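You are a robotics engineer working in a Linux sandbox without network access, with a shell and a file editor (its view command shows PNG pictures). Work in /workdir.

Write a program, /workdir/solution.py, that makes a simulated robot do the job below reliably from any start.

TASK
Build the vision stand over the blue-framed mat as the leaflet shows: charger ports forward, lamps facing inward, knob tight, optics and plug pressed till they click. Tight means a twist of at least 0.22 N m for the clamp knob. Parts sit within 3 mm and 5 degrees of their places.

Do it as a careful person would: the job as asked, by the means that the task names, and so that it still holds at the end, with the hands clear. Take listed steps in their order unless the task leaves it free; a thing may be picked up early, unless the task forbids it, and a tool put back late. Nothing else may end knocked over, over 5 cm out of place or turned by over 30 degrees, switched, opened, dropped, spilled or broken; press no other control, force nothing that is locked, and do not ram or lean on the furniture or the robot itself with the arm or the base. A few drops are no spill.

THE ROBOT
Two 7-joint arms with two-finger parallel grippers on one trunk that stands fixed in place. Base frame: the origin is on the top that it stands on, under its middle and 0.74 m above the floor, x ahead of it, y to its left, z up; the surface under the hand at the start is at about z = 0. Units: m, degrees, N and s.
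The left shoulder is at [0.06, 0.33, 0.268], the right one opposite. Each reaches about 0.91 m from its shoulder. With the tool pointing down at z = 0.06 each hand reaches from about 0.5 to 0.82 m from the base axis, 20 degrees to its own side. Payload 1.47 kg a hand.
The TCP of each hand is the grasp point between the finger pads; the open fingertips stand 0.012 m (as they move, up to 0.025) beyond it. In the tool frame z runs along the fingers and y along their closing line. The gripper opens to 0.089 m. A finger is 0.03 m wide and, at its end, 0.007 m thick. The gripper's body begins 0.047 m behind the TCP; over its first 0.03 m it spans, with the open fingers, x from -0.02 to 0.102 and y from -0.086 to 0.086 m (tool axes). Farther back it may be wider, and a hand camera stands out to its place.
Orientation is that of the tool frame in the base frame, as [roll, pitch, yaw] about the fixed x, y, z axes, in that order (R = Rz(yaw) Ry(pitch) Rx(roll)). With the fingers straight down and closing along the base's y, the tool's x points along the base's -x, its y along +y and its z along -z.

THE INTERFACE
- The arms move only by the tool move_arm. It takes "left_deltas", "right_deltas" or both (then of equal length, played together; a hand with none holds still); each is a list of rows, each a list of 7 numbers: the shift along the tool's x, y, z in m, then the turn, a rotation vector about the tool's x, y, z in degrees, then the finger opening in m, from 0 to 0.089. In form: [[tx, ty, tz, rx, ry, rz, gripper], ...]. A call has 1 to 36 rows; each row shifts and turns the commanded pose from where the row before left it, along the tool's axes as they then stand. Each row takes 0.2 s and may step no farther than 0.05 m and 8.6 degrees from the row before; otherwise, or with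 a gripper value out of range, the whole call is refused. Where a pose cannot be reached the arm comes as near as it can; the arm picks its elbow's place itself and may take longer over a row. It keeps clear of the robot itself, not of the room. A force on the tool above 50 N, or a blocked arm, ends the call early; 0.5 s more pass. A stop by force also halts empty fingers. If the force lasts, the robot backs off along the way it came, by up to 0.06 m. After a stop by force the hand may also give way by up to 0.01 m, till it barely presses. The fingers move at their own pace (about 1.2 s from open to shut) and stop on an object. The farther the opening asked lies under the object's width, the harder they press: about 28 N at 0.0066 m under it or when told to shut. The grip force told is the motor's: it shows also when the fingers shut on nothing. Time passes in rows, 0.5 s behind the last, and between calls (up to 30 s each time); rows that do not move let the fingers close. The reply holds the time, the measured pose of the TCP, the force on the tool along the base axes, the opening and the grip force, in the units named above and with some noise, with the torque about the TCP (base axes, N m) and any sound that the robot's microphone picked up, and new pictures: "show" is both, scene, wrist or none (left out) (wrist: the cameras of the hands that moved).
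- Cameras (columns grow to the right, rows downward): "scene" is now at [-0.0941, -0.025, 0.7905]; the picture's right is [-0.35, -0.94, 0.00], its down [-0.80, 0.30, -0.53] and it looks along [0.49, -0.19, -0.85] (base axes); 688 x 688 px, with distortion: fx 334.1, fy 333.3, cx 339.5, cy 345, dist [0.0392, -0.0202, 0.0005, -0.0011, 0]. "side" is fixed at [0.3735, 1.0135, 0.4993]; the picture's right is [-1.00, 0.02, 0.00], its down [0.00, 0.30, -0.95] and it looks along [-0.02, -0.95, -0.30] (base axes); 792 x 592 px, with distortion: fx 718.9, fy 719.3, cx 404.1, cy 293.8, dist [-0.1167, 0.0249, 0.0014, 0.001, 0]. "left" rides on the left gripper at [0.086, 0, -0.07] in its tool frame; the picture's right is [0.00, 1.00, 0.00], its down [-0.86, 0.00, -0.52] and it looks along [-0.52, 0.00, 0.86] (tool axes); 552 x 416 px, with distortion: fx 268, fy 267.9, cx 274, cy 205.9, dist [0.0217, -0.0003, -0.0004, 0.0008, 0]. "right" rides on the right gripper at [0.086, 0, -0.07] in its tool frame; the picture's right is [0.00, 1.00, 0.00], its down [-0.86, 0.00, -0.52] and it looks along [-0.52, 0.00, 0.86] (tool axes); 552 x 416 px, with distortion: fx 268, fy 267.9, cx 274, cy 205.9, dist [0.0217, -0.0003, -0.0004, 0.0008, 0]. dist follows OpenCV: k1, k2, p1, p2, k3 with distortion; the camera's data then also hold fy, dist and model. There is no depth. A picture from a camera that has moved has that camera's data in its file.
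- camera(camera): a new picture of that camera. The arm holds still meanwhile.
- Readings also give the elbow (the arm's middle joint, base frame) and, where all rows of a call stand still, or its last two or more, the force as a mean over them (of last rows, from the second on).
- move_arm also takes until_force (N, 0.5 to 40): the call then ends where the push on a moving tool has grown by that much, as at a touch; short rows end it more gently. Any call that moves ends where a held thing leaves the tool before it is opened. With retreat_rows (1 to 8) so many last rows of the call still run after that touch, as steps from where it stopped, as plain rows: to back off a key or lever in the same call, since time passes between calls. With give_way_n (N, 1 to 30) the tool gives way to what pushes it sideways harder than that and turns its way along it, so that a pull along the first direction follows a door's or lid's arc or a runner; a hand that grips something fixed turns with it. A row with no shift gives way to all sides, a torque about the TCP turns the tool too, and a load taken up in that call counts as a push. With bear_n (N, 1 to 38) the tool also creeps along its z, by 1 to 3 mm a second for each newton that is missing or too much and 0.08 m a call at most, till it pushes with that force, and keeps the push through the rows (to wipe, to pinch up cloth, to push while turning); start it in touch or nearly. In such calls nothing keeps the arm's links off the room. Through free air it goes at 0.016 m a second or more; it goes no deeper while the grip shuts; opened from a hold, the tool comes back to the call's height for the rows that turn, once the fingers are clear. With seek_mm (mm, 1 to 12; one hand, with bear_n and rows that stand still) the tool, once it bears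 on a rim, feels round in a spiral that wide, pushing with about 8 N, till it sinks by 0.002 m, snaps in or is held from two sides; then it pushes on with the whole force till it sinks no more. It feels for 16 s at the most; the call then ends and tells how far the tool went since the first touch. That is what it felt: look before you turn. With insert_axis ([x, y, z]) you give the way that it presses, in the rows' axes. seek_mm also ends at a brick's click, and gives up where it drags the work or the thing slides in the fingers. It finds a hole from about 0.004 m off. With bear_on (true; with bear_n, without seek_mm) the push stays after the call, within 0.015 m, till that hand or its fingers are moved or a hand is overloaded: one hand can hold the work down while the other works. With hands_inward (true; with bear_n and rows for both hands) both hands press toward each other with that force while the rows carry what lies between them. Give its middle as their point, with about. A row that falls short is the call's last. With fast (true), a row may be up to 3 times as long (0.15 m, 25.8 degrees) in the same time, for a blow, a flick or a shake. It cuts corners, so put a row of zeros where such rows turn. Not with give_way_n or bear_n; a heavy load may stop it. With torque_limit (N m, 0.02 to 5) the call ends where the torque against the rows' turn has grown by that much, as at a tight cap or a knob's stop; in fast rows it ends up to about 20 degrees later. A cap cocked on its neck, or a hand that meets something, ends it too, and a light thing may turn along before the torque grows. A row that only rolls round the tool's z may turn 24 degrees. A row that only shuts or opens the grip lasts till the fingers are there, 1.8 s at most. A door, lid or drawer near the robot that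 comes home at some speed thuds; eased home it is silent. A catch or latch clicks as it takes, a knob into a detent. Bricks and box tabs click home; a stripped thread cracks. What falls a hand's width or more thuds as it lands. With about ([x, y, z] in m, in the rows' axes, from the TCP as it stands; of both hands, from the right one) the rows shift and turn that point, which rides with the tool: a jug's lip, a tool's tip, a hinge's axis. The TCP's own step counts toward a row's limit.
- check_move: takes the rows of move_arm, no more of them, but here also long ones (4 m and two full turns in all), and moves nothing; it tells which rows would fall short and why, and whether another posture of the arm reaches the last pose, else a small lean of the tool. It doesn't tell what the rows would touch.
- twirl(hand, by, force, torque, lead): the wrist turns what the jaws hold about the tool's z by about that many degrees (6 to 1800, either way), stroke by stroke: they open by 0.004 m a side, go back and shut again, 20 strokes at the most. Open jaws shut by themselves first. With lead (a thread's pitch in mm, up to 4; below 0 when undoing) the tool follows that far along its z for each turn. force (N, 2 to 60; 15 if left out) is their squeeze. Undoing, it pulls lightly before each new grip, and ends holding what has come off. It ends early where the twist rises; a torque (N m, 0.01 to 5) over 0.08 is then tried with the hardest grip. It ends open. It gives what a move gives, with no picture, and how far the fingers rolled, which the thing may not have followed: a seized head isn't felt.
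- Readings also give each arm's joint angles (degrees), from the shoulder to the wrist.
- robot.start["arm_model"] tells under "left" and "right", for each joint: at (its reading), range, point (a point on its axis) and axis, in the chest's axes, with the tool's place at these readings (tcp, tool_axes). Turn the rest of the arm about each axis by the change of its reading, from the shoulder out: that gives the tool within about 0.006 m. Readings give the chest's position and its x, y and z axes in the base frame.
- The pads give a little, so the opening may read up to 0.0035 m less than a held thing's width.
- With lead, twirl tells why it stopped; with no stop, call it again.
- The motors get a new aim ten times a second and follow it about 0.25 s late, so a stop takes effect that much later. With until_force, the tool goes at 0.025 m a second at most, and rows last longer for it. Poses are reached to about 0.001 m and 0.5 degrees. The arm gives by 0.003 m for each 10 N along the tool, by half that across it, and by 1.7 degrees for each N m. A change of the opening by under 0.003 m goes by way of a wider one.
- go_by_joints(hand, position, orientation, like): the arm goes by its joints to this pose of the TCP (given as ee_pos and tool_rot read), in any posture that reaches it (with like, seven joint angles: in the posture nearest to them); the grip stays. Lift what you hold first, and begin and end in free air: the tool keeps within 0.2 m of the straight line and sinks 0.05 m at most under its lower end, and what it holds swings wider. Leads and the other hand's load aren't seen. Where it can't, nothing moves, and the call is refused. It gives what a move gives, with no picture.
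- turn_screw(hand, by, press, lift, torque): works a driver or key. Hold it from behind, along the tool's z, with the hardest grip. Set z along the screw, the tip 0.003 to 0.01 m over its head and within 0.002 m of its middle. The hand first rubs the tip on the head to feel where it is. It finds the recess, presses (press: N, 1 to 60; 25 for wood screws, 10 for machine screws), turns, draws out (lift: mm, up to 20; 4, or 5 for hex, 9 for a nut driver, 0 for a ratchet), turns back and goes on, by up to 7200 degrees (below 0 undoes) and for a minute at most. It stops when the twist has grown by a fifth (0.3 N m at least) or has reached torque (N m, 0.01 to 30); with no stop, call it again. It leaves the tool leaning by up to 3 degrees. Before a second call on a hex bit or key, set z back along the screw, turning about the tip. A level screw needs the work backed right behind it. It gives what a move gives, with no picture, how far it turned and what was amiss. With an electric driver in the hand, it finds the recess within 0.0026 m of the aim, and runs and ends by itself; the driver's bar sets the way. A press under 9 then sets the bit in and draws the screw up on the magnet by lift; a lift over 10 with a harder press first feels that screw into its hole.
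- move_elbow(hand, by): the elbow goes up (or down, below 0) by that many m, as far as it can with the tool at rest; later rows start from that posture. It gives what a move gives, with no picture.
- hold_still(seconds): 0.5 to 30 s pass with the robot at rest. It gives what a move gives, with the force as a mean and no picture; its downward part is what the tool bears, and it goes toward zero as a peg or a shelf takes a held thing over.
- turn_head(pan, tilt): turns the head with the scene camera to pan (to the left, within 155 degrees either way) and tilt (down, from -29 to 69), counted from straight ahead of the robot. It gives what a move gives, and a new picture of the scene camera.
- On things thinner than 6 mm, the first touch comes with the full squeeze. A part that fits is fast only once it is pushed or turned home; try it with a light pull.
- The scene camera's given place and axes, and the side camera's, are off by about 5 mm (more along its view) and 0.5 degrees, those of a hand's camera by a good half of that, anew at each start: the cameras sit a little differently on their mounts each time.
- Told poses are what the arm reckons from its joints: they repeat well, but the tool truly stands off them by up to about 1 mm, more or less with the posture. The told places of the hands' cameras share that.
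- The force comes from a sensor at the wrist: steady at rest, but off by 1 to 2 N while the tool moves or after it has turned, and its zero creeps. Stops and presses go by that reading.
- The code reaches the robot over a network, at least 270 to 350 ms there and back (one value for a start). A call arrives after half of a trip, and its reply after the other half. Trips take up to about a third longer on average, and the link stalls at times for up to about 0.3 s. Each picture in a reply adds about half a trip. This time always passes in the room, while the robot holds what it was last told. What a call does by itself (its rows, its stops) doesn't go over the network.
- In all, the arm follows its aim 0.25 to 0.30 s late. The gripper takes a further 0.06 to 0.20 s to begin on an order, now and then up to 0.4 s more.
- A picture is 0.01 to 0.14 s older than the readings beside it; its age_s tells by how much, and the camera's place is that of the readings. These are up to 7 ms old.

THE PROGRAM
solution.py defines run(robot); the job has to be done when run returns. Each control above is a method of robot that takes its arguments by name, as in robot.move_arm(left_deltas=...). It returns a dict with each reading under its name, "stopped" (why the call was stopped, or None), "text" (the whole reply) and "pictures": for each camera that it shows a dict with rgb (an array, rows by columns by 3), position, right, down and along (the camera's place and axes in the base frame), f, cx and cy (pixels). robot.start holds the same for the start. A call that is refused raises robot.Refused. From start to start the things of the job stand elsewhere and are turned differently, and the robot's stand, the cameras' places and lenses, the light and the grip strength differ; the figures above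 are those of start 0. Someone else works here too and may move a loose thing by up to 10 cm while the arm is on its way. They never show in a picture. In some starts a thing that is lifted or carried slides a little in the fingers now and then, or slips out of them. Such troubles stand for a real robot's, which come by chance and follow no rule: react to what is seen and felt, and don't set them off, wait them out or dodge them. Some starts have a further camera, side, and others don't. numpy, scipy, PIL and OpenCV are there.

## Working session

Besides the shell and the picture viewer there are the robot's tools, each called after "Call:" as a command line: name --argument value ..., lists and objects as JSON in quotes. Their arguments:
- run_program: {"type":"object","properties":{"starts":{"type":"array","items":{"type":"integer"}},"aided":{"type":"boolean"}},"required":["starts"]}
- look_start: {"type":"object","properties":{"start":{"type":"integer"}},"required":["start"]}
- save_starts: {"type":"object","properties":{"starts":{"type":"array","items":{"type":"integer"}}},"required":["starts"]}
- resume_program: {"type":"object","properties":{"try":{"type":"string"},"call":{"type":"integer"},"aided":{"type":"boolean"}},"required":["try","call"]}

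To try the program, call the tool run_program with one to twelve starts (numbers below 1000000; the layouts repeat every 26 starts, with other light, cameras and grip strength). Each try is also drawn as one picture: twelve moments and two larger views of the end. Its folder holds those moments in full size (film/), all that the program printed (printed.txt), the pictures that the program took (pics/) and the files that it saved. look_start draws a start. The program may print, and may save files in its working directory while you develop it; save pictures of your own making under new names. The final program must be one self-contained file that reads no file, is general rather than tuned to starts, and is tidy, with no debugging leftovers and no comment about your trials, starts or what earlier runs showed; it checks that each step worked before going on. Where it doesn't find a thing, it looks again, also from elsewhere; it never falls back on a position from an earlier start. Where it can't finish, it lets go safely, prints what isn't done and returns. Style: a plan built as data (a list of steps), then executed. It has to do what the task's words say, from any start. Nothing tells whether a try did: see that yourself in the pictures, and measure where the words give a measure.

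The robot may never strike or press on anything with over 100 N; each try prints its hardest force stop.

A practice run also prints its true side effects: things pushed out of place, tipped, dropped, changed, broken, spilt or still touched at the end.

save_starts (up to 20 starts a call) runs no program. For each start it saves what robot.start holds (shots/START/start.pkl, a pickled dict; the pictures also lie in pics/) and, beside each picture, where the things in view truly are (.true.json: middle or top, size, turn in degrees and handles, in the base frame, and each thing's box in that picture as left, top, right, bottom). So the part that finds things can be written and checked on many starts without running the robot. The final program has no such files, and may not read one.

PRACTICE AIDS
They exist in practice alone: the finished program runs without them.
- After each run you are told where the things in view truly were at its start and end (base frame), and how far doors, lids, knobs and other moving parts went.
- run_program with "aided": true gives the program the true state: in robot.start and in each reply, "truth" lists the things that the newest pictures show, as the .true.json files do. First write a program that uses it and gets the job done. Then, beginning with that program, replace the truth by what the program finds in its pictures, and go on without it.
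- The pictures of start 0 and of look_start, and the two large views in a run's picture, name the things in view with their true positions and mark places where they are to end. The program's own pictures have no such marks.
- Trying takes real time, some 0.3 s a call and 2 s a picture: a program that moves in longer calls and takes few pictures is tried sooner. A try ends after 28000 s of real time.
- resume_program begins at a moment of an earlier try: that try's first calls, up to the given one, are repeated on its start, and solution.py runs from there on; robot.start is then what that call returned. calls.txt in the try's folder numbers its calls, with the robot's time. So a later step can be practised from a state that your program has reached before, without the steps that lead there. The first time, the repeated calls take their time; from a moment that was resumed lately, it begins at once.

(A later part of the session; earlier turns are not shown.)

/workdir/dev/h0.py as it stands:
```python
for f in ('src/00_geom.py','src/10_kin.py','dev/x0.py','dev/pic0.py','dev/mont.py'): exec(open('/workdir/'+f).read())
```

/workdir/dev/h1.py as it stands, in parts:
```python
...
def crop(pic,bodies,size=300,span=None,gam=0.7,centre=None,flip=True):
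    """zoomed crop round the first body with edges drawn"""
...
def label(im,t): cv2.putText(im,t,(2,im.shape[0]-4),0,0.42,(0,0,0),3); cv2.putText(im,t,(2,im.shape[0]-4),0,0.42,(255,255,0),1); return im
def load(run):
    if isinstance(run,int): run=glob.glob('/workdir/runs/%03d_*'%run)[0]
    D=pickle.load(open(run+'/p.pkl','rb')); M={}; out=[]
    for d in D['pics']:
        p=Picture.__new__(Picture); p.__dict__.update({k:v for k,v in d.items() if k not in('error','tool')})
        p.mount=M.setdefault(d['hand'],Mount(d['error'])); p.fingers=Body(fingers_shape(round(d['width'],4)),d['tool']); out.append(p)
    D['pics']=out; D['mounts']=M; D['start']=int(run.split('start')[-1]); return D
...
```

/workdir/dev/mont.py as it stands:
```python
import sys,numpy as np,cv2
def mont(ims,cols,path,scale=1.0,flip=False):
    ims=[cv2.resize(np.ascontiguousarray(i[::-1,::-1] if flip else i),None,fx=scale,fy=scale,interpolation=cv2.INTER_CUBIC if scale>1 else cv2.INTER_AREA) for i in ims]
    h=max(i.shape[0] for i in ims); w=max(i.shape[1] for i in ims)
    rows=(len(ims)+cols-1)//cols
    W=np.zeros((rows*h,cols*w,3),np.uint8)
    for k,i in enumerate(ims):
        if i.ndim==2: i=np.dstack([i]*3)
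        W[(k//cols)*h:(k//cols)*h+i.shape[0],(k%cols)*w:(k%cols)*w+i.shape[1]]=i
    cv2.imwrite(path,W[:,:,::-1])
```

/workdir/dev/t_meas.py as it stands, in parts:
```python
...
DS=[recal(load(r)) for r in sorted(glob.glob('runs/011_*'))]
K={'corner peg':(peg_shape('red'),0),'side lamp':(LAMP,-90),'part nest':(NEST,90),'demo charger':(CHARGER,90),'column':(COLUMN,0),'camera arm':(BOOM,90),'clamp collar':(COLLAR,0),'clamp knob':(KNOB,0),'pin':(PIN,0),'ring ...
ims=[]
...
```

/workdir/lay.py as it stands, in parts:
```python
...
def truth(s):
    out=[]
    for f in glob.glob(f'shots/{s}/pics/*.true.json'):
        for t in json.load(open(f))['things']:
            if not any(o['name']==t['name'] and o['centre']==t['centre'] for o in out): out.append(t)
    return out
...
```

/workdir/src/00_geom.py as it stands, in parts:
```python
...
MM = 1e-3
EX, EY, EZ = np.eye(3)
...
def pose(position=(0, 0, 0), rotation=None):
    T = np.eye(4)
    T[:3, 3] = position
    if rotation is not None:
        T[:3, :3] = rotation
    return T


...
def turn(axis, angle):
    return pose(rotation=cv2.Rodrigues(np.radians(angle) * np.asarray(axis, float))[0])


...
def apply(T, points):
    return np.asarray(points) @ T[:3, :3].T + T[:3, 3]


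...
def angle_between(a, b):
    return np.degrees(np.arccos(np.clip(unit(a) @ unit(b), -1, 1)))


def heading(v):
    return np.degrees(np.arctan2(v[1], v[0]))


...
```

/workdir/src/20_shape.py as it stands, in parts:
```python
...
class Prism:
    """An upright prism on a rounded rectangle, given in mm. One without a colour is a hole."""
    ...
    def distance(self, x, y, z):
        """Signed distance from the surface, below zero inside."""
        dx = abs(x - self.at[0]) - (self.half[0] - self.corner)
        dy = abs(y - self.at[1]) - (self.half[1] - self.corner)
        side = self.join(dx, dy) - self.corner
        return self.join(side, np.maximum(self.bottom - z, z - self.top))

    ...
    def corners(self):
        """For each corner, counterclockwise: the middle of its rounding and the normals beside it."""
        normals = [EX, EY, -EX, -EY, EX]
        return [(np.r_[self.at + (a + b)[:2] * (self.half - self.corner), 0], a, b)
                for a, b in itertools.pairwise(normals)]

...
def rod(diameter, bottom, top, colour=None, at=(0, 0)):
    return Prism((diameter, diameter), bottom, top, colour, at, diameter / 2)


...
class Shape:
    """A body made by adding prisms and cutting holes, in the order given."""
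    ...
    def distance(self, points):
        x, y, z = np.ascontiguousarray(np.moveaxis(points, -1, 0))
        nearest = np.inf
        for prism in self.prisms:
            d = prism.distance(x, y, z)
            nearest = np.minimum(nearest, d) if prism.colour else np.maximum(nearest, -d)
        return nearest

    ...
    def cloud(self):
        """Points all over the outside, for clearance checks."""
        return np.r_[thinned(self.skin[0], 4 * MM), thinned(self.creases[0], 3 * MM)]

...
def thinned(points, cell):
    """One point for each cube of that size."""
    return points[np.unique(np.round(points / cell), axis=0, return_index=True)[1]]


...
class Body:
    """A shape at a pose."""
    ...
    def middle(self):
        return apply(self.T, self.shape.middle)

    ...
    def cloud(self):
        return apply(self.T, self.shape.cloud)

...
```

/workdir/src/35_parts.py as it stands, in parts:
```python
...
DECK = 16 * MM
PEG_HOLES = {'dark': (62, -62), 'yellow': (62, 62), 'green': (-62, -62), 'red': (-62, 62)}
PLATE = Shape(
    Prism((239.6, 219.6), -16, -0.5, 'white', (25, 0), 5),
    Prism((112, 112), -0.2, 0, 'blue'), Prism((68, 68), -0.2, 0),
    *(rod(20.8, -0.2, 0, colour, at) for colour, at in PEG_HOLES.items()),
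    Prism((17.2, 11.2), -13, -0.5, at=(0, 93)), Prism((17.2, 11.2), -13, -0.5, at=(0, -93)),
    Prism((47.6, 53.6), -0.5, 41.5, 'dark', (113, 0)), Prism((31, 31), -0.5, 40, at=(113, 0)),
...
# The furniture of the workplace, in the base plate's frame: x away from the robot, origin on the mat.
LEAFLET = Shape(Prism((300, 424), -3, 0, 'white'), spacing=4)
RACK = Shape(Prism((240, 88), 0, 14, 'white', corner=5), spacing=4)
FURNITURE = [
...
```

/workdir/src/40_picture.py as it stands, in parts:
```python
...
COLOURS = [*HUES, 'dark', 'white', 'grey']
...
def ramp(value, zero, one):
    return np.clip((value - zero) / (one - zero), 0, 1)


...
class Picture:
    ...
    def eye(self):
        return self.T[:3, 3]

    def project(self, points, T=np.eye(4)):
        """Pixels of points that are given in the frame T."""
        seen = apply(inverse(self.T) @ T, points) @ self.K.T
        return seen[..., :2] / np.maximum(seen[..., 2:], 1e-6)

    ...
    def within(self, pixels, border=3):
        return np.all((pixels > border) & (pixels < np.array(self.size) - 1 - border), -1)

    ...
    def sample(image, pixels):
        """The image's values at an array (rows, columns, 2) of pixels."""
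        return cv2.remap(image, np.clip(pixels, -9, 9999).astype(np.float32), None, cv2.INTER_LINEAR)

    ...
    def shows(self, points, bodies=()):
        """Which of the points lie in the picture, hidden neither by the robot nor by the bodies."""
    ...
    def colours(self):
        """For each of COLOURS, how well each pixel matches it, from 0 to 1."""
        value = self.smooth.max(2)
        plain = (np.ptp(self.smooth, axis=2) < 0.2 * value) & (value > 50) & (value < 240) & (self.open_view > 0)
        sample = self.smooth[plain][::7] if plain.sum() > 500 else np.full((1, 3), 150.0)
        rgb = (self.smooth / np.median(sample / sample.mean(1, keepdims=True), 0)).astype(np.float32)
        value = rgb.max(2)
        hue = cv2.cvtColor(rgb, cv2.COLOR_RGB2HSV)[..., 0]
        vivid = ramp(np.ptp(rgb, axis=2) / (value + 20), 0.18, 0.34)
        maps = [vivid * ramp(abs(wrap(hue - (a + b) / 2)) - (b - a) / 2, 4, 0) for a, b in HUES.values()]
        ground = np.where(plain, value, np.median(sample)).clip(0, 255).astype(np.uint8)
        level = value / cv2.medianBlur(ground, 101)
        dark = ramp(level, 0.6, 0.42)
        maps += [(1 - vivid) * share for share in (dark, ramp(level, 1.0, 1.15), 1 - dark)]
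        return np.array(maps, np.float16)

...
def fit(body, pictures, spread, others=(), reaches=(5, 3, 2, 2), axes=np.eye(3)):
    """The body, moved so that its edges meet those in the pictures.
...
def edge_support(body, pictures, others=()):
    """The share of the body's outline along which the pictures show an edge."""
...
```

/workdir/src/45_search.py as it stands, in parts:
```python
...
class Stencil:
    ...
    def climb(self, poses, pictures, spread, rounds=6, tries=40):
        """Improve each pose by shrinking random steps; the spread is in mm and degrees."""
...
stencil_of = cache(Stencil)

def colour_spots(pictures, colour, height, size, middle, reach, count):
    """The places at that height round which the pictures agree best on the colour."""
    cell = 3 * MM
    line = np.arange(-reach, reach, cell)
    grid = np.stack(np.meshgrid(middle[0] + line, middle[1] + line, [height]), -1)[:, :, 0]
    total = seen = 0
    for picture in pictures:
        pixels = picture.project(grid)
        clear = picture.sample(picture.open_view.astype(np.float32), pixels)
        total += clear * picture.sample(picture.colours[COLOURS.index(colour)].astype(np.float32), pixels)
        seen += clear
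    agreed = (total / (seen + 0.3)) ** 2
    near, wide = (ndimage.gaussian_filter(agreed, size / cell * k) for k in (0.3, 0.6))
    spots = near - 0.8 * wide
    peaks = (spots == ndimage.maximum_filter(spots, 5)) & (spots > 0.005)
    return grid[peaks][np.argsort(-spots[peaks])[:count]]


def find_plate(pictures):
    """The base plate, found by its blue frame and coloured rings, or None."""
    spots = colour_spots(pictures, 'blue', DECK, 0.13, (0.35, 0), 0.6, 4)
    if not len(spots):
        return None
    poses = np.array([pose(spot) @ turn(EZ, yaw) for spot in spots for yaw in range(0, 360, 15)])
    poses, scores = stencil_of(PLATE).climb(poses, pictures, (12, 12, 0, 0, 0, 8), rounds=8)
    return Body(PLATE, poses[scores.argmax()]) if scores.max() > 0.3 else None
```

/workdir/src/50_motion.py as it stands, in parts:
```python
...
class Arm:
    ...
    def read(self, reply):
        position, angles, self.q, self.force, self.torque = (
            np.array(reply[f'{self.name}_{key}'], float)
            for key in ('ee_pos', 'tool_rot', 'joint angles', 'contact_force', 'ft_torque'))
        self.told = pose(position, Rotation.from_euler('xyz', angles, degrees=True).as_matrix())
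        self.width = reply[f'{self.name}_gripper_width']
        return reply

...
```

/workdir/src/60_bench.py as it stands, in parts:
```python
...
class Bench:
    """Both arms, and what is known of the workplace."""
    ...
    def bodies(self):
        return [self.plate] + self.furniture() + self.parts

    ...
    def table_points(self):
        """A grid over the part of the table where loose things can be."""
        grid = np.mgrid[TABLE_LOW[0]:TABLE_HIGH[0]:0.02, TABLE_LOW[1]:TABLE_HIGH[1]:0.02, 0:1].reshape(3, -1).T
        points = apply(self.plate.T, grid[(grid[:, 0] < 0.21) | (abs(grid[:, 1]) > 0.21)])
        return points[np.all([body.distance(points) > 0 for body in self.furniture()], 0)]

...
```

View /workdir/pics/a.png

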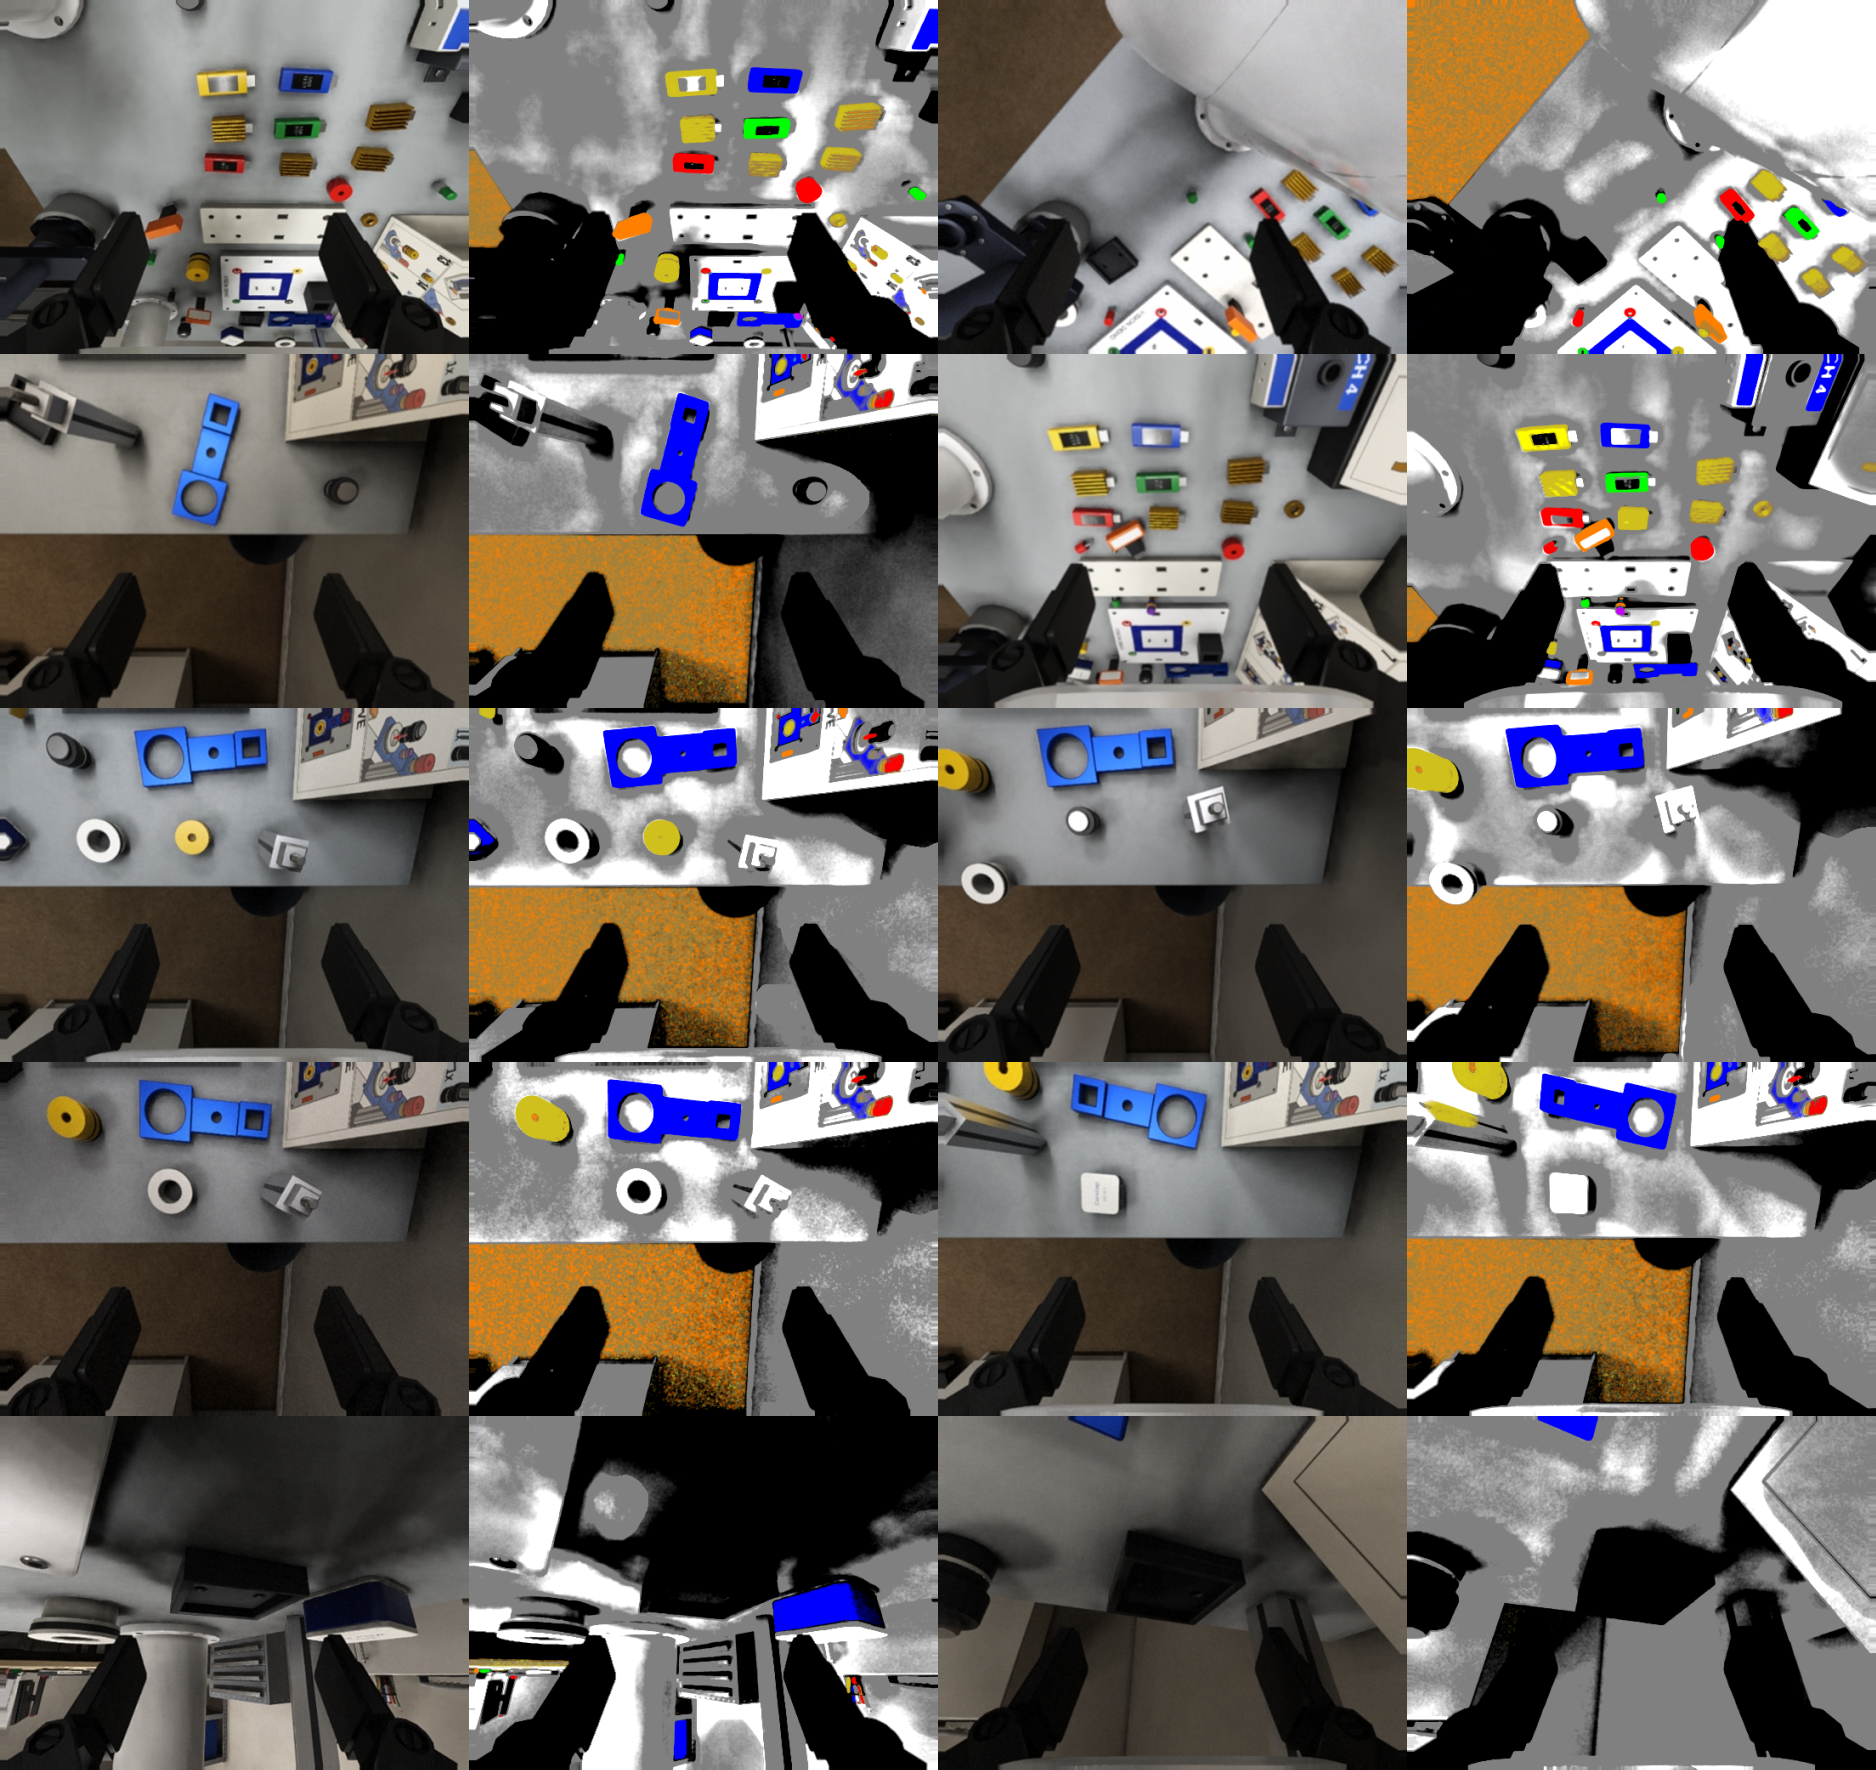

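```bash
cd /workdir && python3 - <<'E'
p='src/40_picture.py'; s=open(p).read()
a=s.index("        ground = np.where(plain"); b=s.index("        return np.array(maps, np.float16)")
s=s[:a]+'''        window = 2 * int(0.04 * self.K[0, 0] * max(-self.T[2, 2], 0.6) / max(self.eye[2], 0.1)) + 1
        usual = cv2.medianBlur(np.where(plain, value, np.median(sample)).clip(1, 255).astype(np.uint8), 101)
        filled, shaved = (cv2.morphologyEx(value, operation, np.ones((window, window), np.uint8)) + 1
                          for operation in (cv2.MORPH_CLOSE, cv2.MORPH_OPEN))
        dark = ramp(value / np.minimum(usual, filled), 0.68, 0.5)
        white = ramp(value / np.maximum(usual, shaved), 1.08, 1.22)
        maps += [(1 - vivid) * share for share in (dark, white, 1 - 0.8 * dark)]
'''+s[b:]
open(p,'w').write(s)
p='src/35_parts.py'; s=open(p).read()
s=s.replace("-16, -0.5, 'white'","-16, -0.5, 'grey'").replace("0, 14, 'white'","0, 14, 'any'").replace("-3, 0, 'white'","-3, 0, 'any'")
open(p,'w').write(s)
p='src/45_search.py'; s=open(p).read()
a=s.index("def colour_spots("); b=s.index("def find_plate(")
s=s[:a]+'''def colour_spots(pictures, colour, heights, size, places, count):
    """Where among the places the pictures agree best on a patch of that colour and size, at those heights."""
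    cell = 3 * MM
    (x0, y0), (x1, y1) = places[:, :2].min(0) - 0.03, places[:, :2].max(0) + 0.03
    grid = np.moveaxis(np.mgrid[x0:x1:cell, y0:y1:cell, 0:1], 0, -1)[:, :, 0]
    total = seen = 0
    for picture, height in itertools.product(pictures, heights):
        pixels = picture.project(grid + height * EZ)
        clear = picture.sample(picture.open_view, pixels) * ramp(np.linalg.norm(grid - picture.eye, axis=2), 1.2, 0.3)
        total += clear * picture.sample(picture.colours[COLOURS.index(colour)].astype(np.float32), pixels)
        seen += clear
    agreed = (total / (seen + 0.3)) ** 2
    near, wide = (ndimage.gaussian_filter(agreed, size / cell * k) for k in (0.3, 0.6))
    spots = near - 0.8 * wide
    peaks = (spots == ndimage.maximum_filter(spots, 5)) & (spots > 0.003)
    peaks = grid[peaks][np.argsort(-spots[peaks])] + np.mean(heights) * EZ
    return peaks[cKDTree(places[:, :2]).query(peaks[:, :2])[0] < 0.025][:count]


'''+s[b:]
s=s.replace("colour_spots(pictures, 'blue', DECK, 0.13, (0.35, 0), 0.6, 4)","colour_spots(pictures, 'blue', [DECK], 0.13, lattice((-0.1, -0.7), (0.8, 0.7), 0.03), 4)")
open(p,'w').write(s)
p='src/00_geom.py'; s=open(p).read()
s=s.rstrip()+'''


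def lattice(low, high, cell):
    """Points at z = 0 on a square grid between two corners."""
    return np.mgrid[low[0]:high[0]:cell, low[1]:high[1]:cell, 0:1].reshape(3, -1).T


'''
open(p,'w').write(s)
E
cat > src/36_kit.py <<'E'
@dataclass(eq=False)
class Kind:
    """A kind of part. Its shape stands on z = 0, turned as it is in the finished stand."""
    name: str
    colour: str
    sides: int  # In how many turns about its upright axis it is the same; 0 if it is round.
    shape: Shape

    @cached_property
    def patch(self):
        """The middle and the size of what shows the kind's colour."""
        points, normals, colours = self.shape.skin
        points = points[(colours == self.colour) & (normals[:, 2] > -0.5)]
        return points.mean(0), np.ptp(points, axis=0)

    def attitudes(self, tilts):
        """Rotations that cover the ways in which the part can lie at these tilts."""
        step = 15 if self.shape.radius > 0.035 else 30
        period = 360 // self.sides if self.sides else 1
        return np.array([turn(EZ, yaw) @ turn(EY, tilt) @ turn(EZ, roll) for tilt in tilts
                         for yaw in range(0, 360 if tilt % 180 else period, step)
                         for roll in range(0, period if tilt % 180 else 1, 30)])


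PEGS = {colour: Kind(f'{name} peg', colour, 0, Shape(rod(8, 0, 12, 'grey'), rod(16, 12, 29.5, colour), spacing=1.5))
        for name, colour in zip(('black', 'yellow', 'green', 'red'), PEG_HOLES)}
NEST = Kind('part nest', 'dark', 2, Shape(
    Prism((62, 60), 0, 16, 'dark'), Prism((53, 55), 8, 16), rod(8.2, 0, 8, at=(18, 0)), rod(8.2, 0, 8, at=(-18, 0))))
CHARGER = Kind('charger', 'white', 1, Shape(
    Prism((50, 52), 0, 4, 'any', corner=7), Prism((50, 52), 4, 26.5, 'blue', corner=7),
    Prism((50, 52), 26.5, 30, 'white', corner=7)))
LAMP = Kind('side lamp', 'orange', 1, Shape(
    Prism((16, 10), 0, 12, 'any'), Prism((20, 14), 12, 40.3, 'dark', corner=1),
    Prism((54, 15.8), 40.3, 63.7, 'orange', corner=1.5), Prism((47, 0.4), 43.7, 60.3, 'grey', (0, 8.1))))
COLUMN = Kind('column', 'dark', 4, Shape(
    Prism((30, 30), 0, 129.7, 'grey'), Prism((30.2, 6), 2, 128, 'dark'), Prism((6, 30.2), 2, 128, 'dark'),
    Prism((20, 20), 129.7, 146.5, 'grey'), rod(7.6, 146.5, 168.5, 'any')))
BOOM = Kind('camera arm', 'blue', 1, Shape(
    Prism((65.4, 65.4), 0, 11.2, 'blue', (-113, 0)), Prism((61, 39.2), 0, 11.2, 'blue', (-50, 0)),
    Prism((39.4, 39.4), 0, 18.2, 'blue'), rod(51.6, 0, 11.2, at=(-113, 0)), rod(12.4, 0, 11.2, at=(-48, 0)),
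    Prism((21.8, 21.8), 0, 18.2)))
COLLAR = Kind('clamp collar', 'brass', 0, Shape(rod(26, 0, 10, 'brass'), rod(9.2, 0, 10), rod(12.6, 9, 10), spacing=1.5))
KNOB = Kind('clamp knob', 'red', 0, Shape(rod(28, 0, 5, 'red'), rod(34, 5, 22, 'red'), rod(8.6, 0, 22), spacing=1.5))
PIN = Kind('purple pin', 'purple', 0, Shape(
    rod(12, 0, 16, 'brass'), rod(17, 16, 24, 'purple'), rod(17, 24, 29, 'brass'), rod(17, 29, 37.5, 'purple'),
    spacing=1.5))
RING = Kind('ring light', 'white', 0, Shape(
    rod(50, 0, 15.5, 'grey'), rod(58, 15.5, 18.5, 'grey'), rod(58, 18.5, 24, 'dark'), rod(58, 24, 27, 'white'),
    rod(31, 0, 27)))
LENS = Kind('lens', 'dark', 0, Shape(
    rod(30, 0, 12, 'dark'), rod(30, 12, 14.5, 'grey'), rod(30, 14.5, 22, 'dark'), rod(36, 22, 36, 'dark'),
    rod(25, 36, 41.7, 'grey')))
CAMERA = Kind('camera', 'yellow', 0, Shape(
    rod(44, 0, 6, 'dark'), rod(44, 6, 14, 'yellow'), rod(44, 14, 18, 'dark'), rod(44, 18, 37, 'yellow'),
    rod(11.5, 25, 37), rod(26, 0, 6)))
PLUG = Kind('radio plug', 'green', 0, Shape(
    rod(10, 0, 9, 'grey'), rod(16, 9, 19, 'grey'), rod(14, 19, 33, 'green'), rod(10.4, 33, 35, 'green'), spacing=1.5))
KIT = [*PEGS.values(), NEST, CHARGER, LAMP, LAMP, COLUMN, BOOM, COLLAR, KNOB, PIN, RING, LENS, CAMERA, PLUG]


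E
cat > src/46_find.py <<'E'
@dataclass(eq=False)
class Part(Body):
    """A part as it was seen, and how well the pictures bore it out."""
    kind: Kind
    rating: float = 1.0

    @property
    def tilt(self):
        return angle_between(self.T[:3, 2], EZ)

    def at(self, T):
        return Part(self.shape, T, self.kind, self.rating)

    def collides(self, bodies):
        return any(np.mean(body.distance(self.cloud) < MM) > 0.35 for body in self.beside(bodies, 0))


def best_views(body, pictures, others, count=5):
    """The nearest pictures that show most of the body."""
    points = body.cloud[::len(body.cloud) // 25]
    nearest = sorted(pictures, key=lambda picture: np.linalg.norm(picture.eye - body.middle))
    return list(itertools.islice((p for p in nearest if p.shows(points, others).mean() > 0.5), count))


def rated(part, pictures, others):
    colour = stencil_of(part.shape).scores(part.T[None], pictures)[0]
    edges = edge_support(part, pictures, others)
    part = Part(part.shape, part.T, part.kind, np.sqrt(colour) * edges)
    part.info = (round(colour, 2), round(edges, 2), len(pictures))
    return part


def levelled(part, others):
    """The part set upright where it is, on the table or on what is under it."""
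    R = turn(EZ, heading(part.T[:, 0]))
    T = pose(part.middle) @ R @ pose(-part.shape.middle)
    foot = apply(T, part.shape.cloud[part.shape.cloud[:, 2] < MM])
    tops = [0.0] + [top for body in part.beside(others, 0)
                    if body.distance(np.c_[foot[:, :2], 0 * foot[:, 2] + (top := body.T[2, 3] + body.shape.prisms[0].top)]).min() < 2 * MM]
    T[2, 3] = min(tops, key=lambda top: abs(top - T[2, 3]))
    return part.at(T)


def settle(part, pictures, others):
    """The part's pose made exact by the edges in the pictures that show it best."""
    pictures = best_views(part, pictures, others)
    if len(pictures) < 2:
        return Part(part.shape, part.T, part.kind, 0.0)
    others = part.beside(others, 0.12)
    if part.tilt < 1:
        return rated(part.at(fit(levelled(part, others), pictures, (3, 3, 0.3, 0, 0, 8), others).T), pictures, others)
    poses, _ = stencil_of(part.shape).climb(part.T[None], pictures, (1.5, 1.5, 1.5, 8, 8, 8))
    return rated(part.at(fit(part.at(poses[0]), pictures, (3, 3, 3, 12, 12, 12), others).T), pictures, others)


def sightings(kind, pictures, places, others, upright):
    """The best guesses at where a part of this kind stands upright, or lies in some other way."""
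    stencil, (middle, size) = stencil_of(kind.shape), kind.patch
    if upright:
        levels = [middle[2] + size[2] * (np.array([-0.3, 0, 0.3]) if size[2] > 0.05 else np.zeros(1))]
        attitudes, spread = kind.attitudes([0]), (size[0] / MM / 6 + 2, size[0] / MM / 6 + 2, 4, 0, 0, 10)
    else:
        levels = [[size.min() / 2 + lift] for lift in (0, 0.014, 0.028)]
        attitudes, spread = kind.attitudes([45, 90, 135, 180]), (*[size.max() / MM / 10 + 2] * 3, 14, 14, 14)
    spots = np.vstack([colour_spots(pictures, kind.colour, heights, np.sqrt(size[0] * size[1]), places, 12)
                       for heights in levels])
    starts = []
    for spot in thinned(spots, 0.012):
        if all(body.distance(spot[None])[0] > 2 * MM for body in others):
            poses = pose(spot) @ attitudes @ pose(-middle)
            starts.extend(poses[np.argsort(-stencil.scores(poses, pictures))[:3]])
    if not starts:
        return []
    poses, scores = stencil.climb(np.array(starts), pictures, spread, tries=30)
    found = []
    for index in np.argsort(-scores):
        part = Part(kind.shape, poses[index], kind)
        twins = sum(np.linalg.norm(part.middle - other.middle) < 0.01 for other in found)
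        if scores[index] > 0.08 and len(found) < 6 and twins < 3 and not part.collides(others):
            found.append(settle(part, pictures, others))
    return found


E
python3 - <<'E'
p='/workdir/src/20_shape.py'; s=open(p).read()
s=s.rstrip()+'''

    def beside(self, bodies, reach):
        """Those of the other bodies that may come within that reach of this one."""
        return [body for body in bodies
                if body is not self and body.distance(self.middle[None])[0] < self.shape.radius + reach]


'''
open(p,'w').write(s)
E
cat >> dev/h1.py <<'E'
import lay
NAMES={'side lamp':'side lamp','charger':'demo charger','purple pin':None}
def bench(D):
    class R: start=pickle.load(open(f'/workdir/shots/{D["start"]%26}/start.pkl','rb'))
    B=Bench(R); B.plate=Body(PLATE,D['plate']); return B
def miss(part,s):
    nm=part.kind.name; nm='corner peg' if 'peg' in nm else NAMES.get(nm,nm)
    ts=[t for t in lay.truth(s%26) if t['name']==nm]
    if not ts: return 0,0,0
    t=min(ts,key=lambda t:np.linalg.norm(part.middle-t['centre']))
    dy={'side lamp':-90,'part nest':90,'demo charger':90,'camera arm':90}.get(nm,0); per=360/part.kind.sides if part.kind.sides else 0
    return np.linalg.norm(part.middle-t['centre'])*1e3,part.tilt-t['tilt'],((heading(part.T[:,0])-t['yaw']-dy+per/2)%per-per/2 if per and not t['tilt'] else 0)
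E
cat > dev/t_find.py <<'E'
exec(open('dev/h1.py').read())
for s in sys.argv[1:]:
    D=load(f'runs/013_start{s}'); B=bench(D); P=B.table_points(); O=B.bodies(); t0=time.time()
    for k in dict.fromkeys(KIT):
        out=[]
        for up in (True,False):
            if not up and not(k in PEGS.values() or k in (LAMP,PLUG)): continue
            f=sorted(sightings(k,D['pics'],P,O,up),key=lambda p:-p.rating)
            good=[p for p in f if miss(p,int(s))[0]<8]; bad=[p for p in f if p not in good]
            out.append(('%.2f %s %.1f/%.0f/%.0f'%(good[0].rating,'%.2f,%.2f,%d'%getattr(good[0],'info',(0,0,0)),*miss(good[0],int(s))) if good else '-')+' x'+('%.2f'%bad[0].rating if bad else '-'))
        print(s,k.name,*out,sep=' | ')
    print(time.time()-t0)
E
python3 dev/t_find.py 5 > /tmp/a & python3 dev/t_find.py 0 >/tmp/b; wait; cat /tmp/a /tmp/b
```

```text
5 | black peg | 0.58 0.51,0.82,5 1.5/0/0 x0.24 | - x0.51
5 | yellow peg | 0.52 0.56,0.70,5 2.0/0/0 x0.24 | 0.61 0.75,0.70,5 2.5/2/0 x0.26
5 | green peg | - x0.30 | - x0.61
5 | red peg | - x0.24 | 0.68 0.88,0.72,5 1.7/-0/0 x0.46
5 | part nest | 0.76 0.87,0.82,5 1.1/0/0 x0.22
5 | charger | 0.62 0.83,0.68,5 1.7/0/-178 x0.09
5 | side lamp | 0.53 0.54,0.73,5 2.0/0/-0 x0.00 | 0.58 0.74,0.67,5 3.0/7/-0 x-
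5 | column | - x0.00
5 | camera arm | 0.32 0.79,0.36,5 5.0/0/-3 x0.24
5 | clamp collar | 0.68 0.64,0.86,5 1.5/0/0 x0.46
5 | clamp knob | 0.70 0.92,0.73,5 1.6/0/0 x0.24
5 | purple pin | 0.46 0.45,0.69,5 0.0/0/0 x-
5 | ring light | - x0.20
5 | lens | 0.64 0.71,0.76,5 1.4/0/0 x0.17
5 | camera | 0.66 0.67,0.80,5 2.0/0/0 x0.19
5 | radio plug | - x0.23 | - x0.34
51.01738715171814
0 | black peg | 0.55 0.48,0.78,5 0.8/0/0 x0.18 | - x0.45
0 | yellow peg | 0.66 0.76,0.75,5 0.5/0/0 x0.53 | - x0.54
0 | green peg | 0.62 0.56,0.83,4 0.7/0/0 x0.55 | - x0.46
0 | red peg | - x0.24 | 0.71 0.84,0.77,5 1.2/1/0 x0.61
0 | part nest | 0.76 0.81,0.84,5 1.3/0/-1 x0.17
0 | charger | 0.65 0.73,0.76,5 1.3/0/179 x0.00
0 | side lamp | 0.75 0.82,0.83,5 0.4/0/-1 x0.13 | 0.68 0.69,0.81,5 1.3/1/0 x0.23
0 | column | - x0.19
0 | camera arm | 0.40 0.62,0.51,5 3.8/0/-3 x0.22
0 | clamp collar | 0.88 0.90,0.93,5 0.9/0/0 x0.52
0 | clamp knob | 0.72 0.94,0.75,5 0.7/0/0 x0.30
0 | purple pin | 0.63 0.53,0.87,5 0.0/0/0 x-
0 | ring light | 0.72 0.89,0.77,5 1.4/0/0 x0.20
0 | lens | - x0.17
0 | camera | 0.62 0.76,0.71,5 0.9/0/0 x0.21
0 | radio plug | 0.70 0.78,0.79,5 1.2/0/0 x0.38 | - x0.45
51.51058220863342
```

```bash
cd /workdir && python3 -m cProfile -s tottime dev/t_find.py 6 | cut -c1-130 | head -42; python3 - <<'E'
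import os; os.chdir('/workdir')
exec(open('dev/h1.py').read())
ims=[]
for s,nm in ((5,'column'),(0,'column'),(5,'ring light'),(0,'lens'),(5,'radio plug')):
    D=load(f'runs/013_start{s}'); t=[t for t in lay.truth(s) if t['name']==nm][0]; c=np.array(t['centre'])
    ps=sorted([p for p in D['pics'] if p.within(p.project(c))],key=lambda p:np.linalg.norm(p.eye-c))[:7]
    row=[label(crop(p,[],220,0.1 if nm=='column' else 0.05,0.7,c),'%.2f %d'%(np.linalg.norm(p.eye-c),p.shows(c[None])[0])) for p in ps]
    ims+=row+[row[0]*0]*(7-len(row))
mont(ims,7,'pics/a.png')
E
```

```text
6 | black peg | 0.62 0.56,0.83,5 1.3/0/0 x0.26 | - x0.37
6 | yellow peg | 0.58 0.62,0.73,5 1.2/0/0 x0.43 | 0.60 0.67,0.73,5 2.2/2/0 x0.27
6 | green peg | - x0.46 | - x0.57
6 | red peg | 0.50 0.57,0.66,5 0.6/0/0 x0.19 | - x0.43
6 | part nest | 0.73 0.76,0.84,5 1.0/0/-0 x0.20
6 | charger | 0.65 0.82,0.72,5 1.4/0/-0 x0.00
6 | side lamp | 0.59 0.57,0.78,5 1.0/0/-0 x0.17 | - x0.36
6 | column | - x0.24
6 | camera arm | 0.28 0.55,0.38,5 2.0/0/-5 x0.20
6 | clamp collar | 0.83 0.88,0.89,5 0.8/0/0 x0.52
6 | clamp knob | 0.75 0.95,0.77,5 0.5/0/0 x0.36
6 | purple pin | 0.44 0.37,0.72,5 0.0/0/0 x-
6 | ring light | 0.62 0.78,0.71,4 0.8/0/0 x0.23
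6 | lens | 0.71 0.71,0.85,5 0.4/0/0 x0.21
6 | camera | 0.74 0.73,0.87,5 0.8/0/0 x0.21
6 | radio plug | 0.57 0.65,0.71,5 1.6/0/0 x0.22 | 0.39 0.76,0.45,5 3.8/24/0 x0.33
37.14528012275696
         5056661 function calls (5040513 primitive calls) in 37.747 seconds

   Ordered by: internal time

   ncalls  tottime  percall  cumtime  percall filename:lineno(function)
      783   11.023    0.014   15.456    0.020 45_search.py:37(scores)
   196550    2.922    0.000    2.922    0.000 {method 'reduce' of 'numpy.ufunc' objects}
    14536    2.010    0.000    2.010    0.000 {method 'take' of 'numpy.ndarray' objects}
   112366    1.953    0.000    1.953    0.000 20_shape.py:20(join)
    35610    1.545    0.000    2.991    0.000 40_picture.py:45(project)
    18990    1.352    0.000    5.236    0.000 20_shape.py:154(hides)
     9666    1.221    0.000    1.221    0.000 {remap}
    81953    1.032    0.000    1.049    0.000 00_geom.py:38(apply)
    56183    0.922    0.000    3.035    0.000 20_shape.py:13(distance)
    54893    0.882    0.000    0.882    0.000 {method 'astype' of 'numpy.ndarray' objects}
     6410    0.766    0.000    1.431    0.000 20_shape.py:66(flanks)
     2790    0.611    0.000    2.333    0.001 40_picture.py:118(nearest_edges)
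       34    0.547    0.016    7.544    0.222 45_search.py:81(colour_spots)
       18    0.494    0.027    1.044    0.058 40_picture.py:64(open_view)
    61804    0.412    0.000    0.897    0.000 00_geom.py:34(inverse)
    26919    0.407    0.000    0.951    0.000 _linalg.py:2623(norm)
      126    0.386    0.003    0.386    0.003 00_geom.py:69(wrap)
    17465    0.362    0.000    0.362    0.000 _methods.py:98(_clip)
    29251    0.345    0.000    0.484    0.000 _index_tricks_impl.py:344(__getitem__)
    83069    0.299    0.000    0.416    0.000 _twodim_base_impl.py:176(eye)
```

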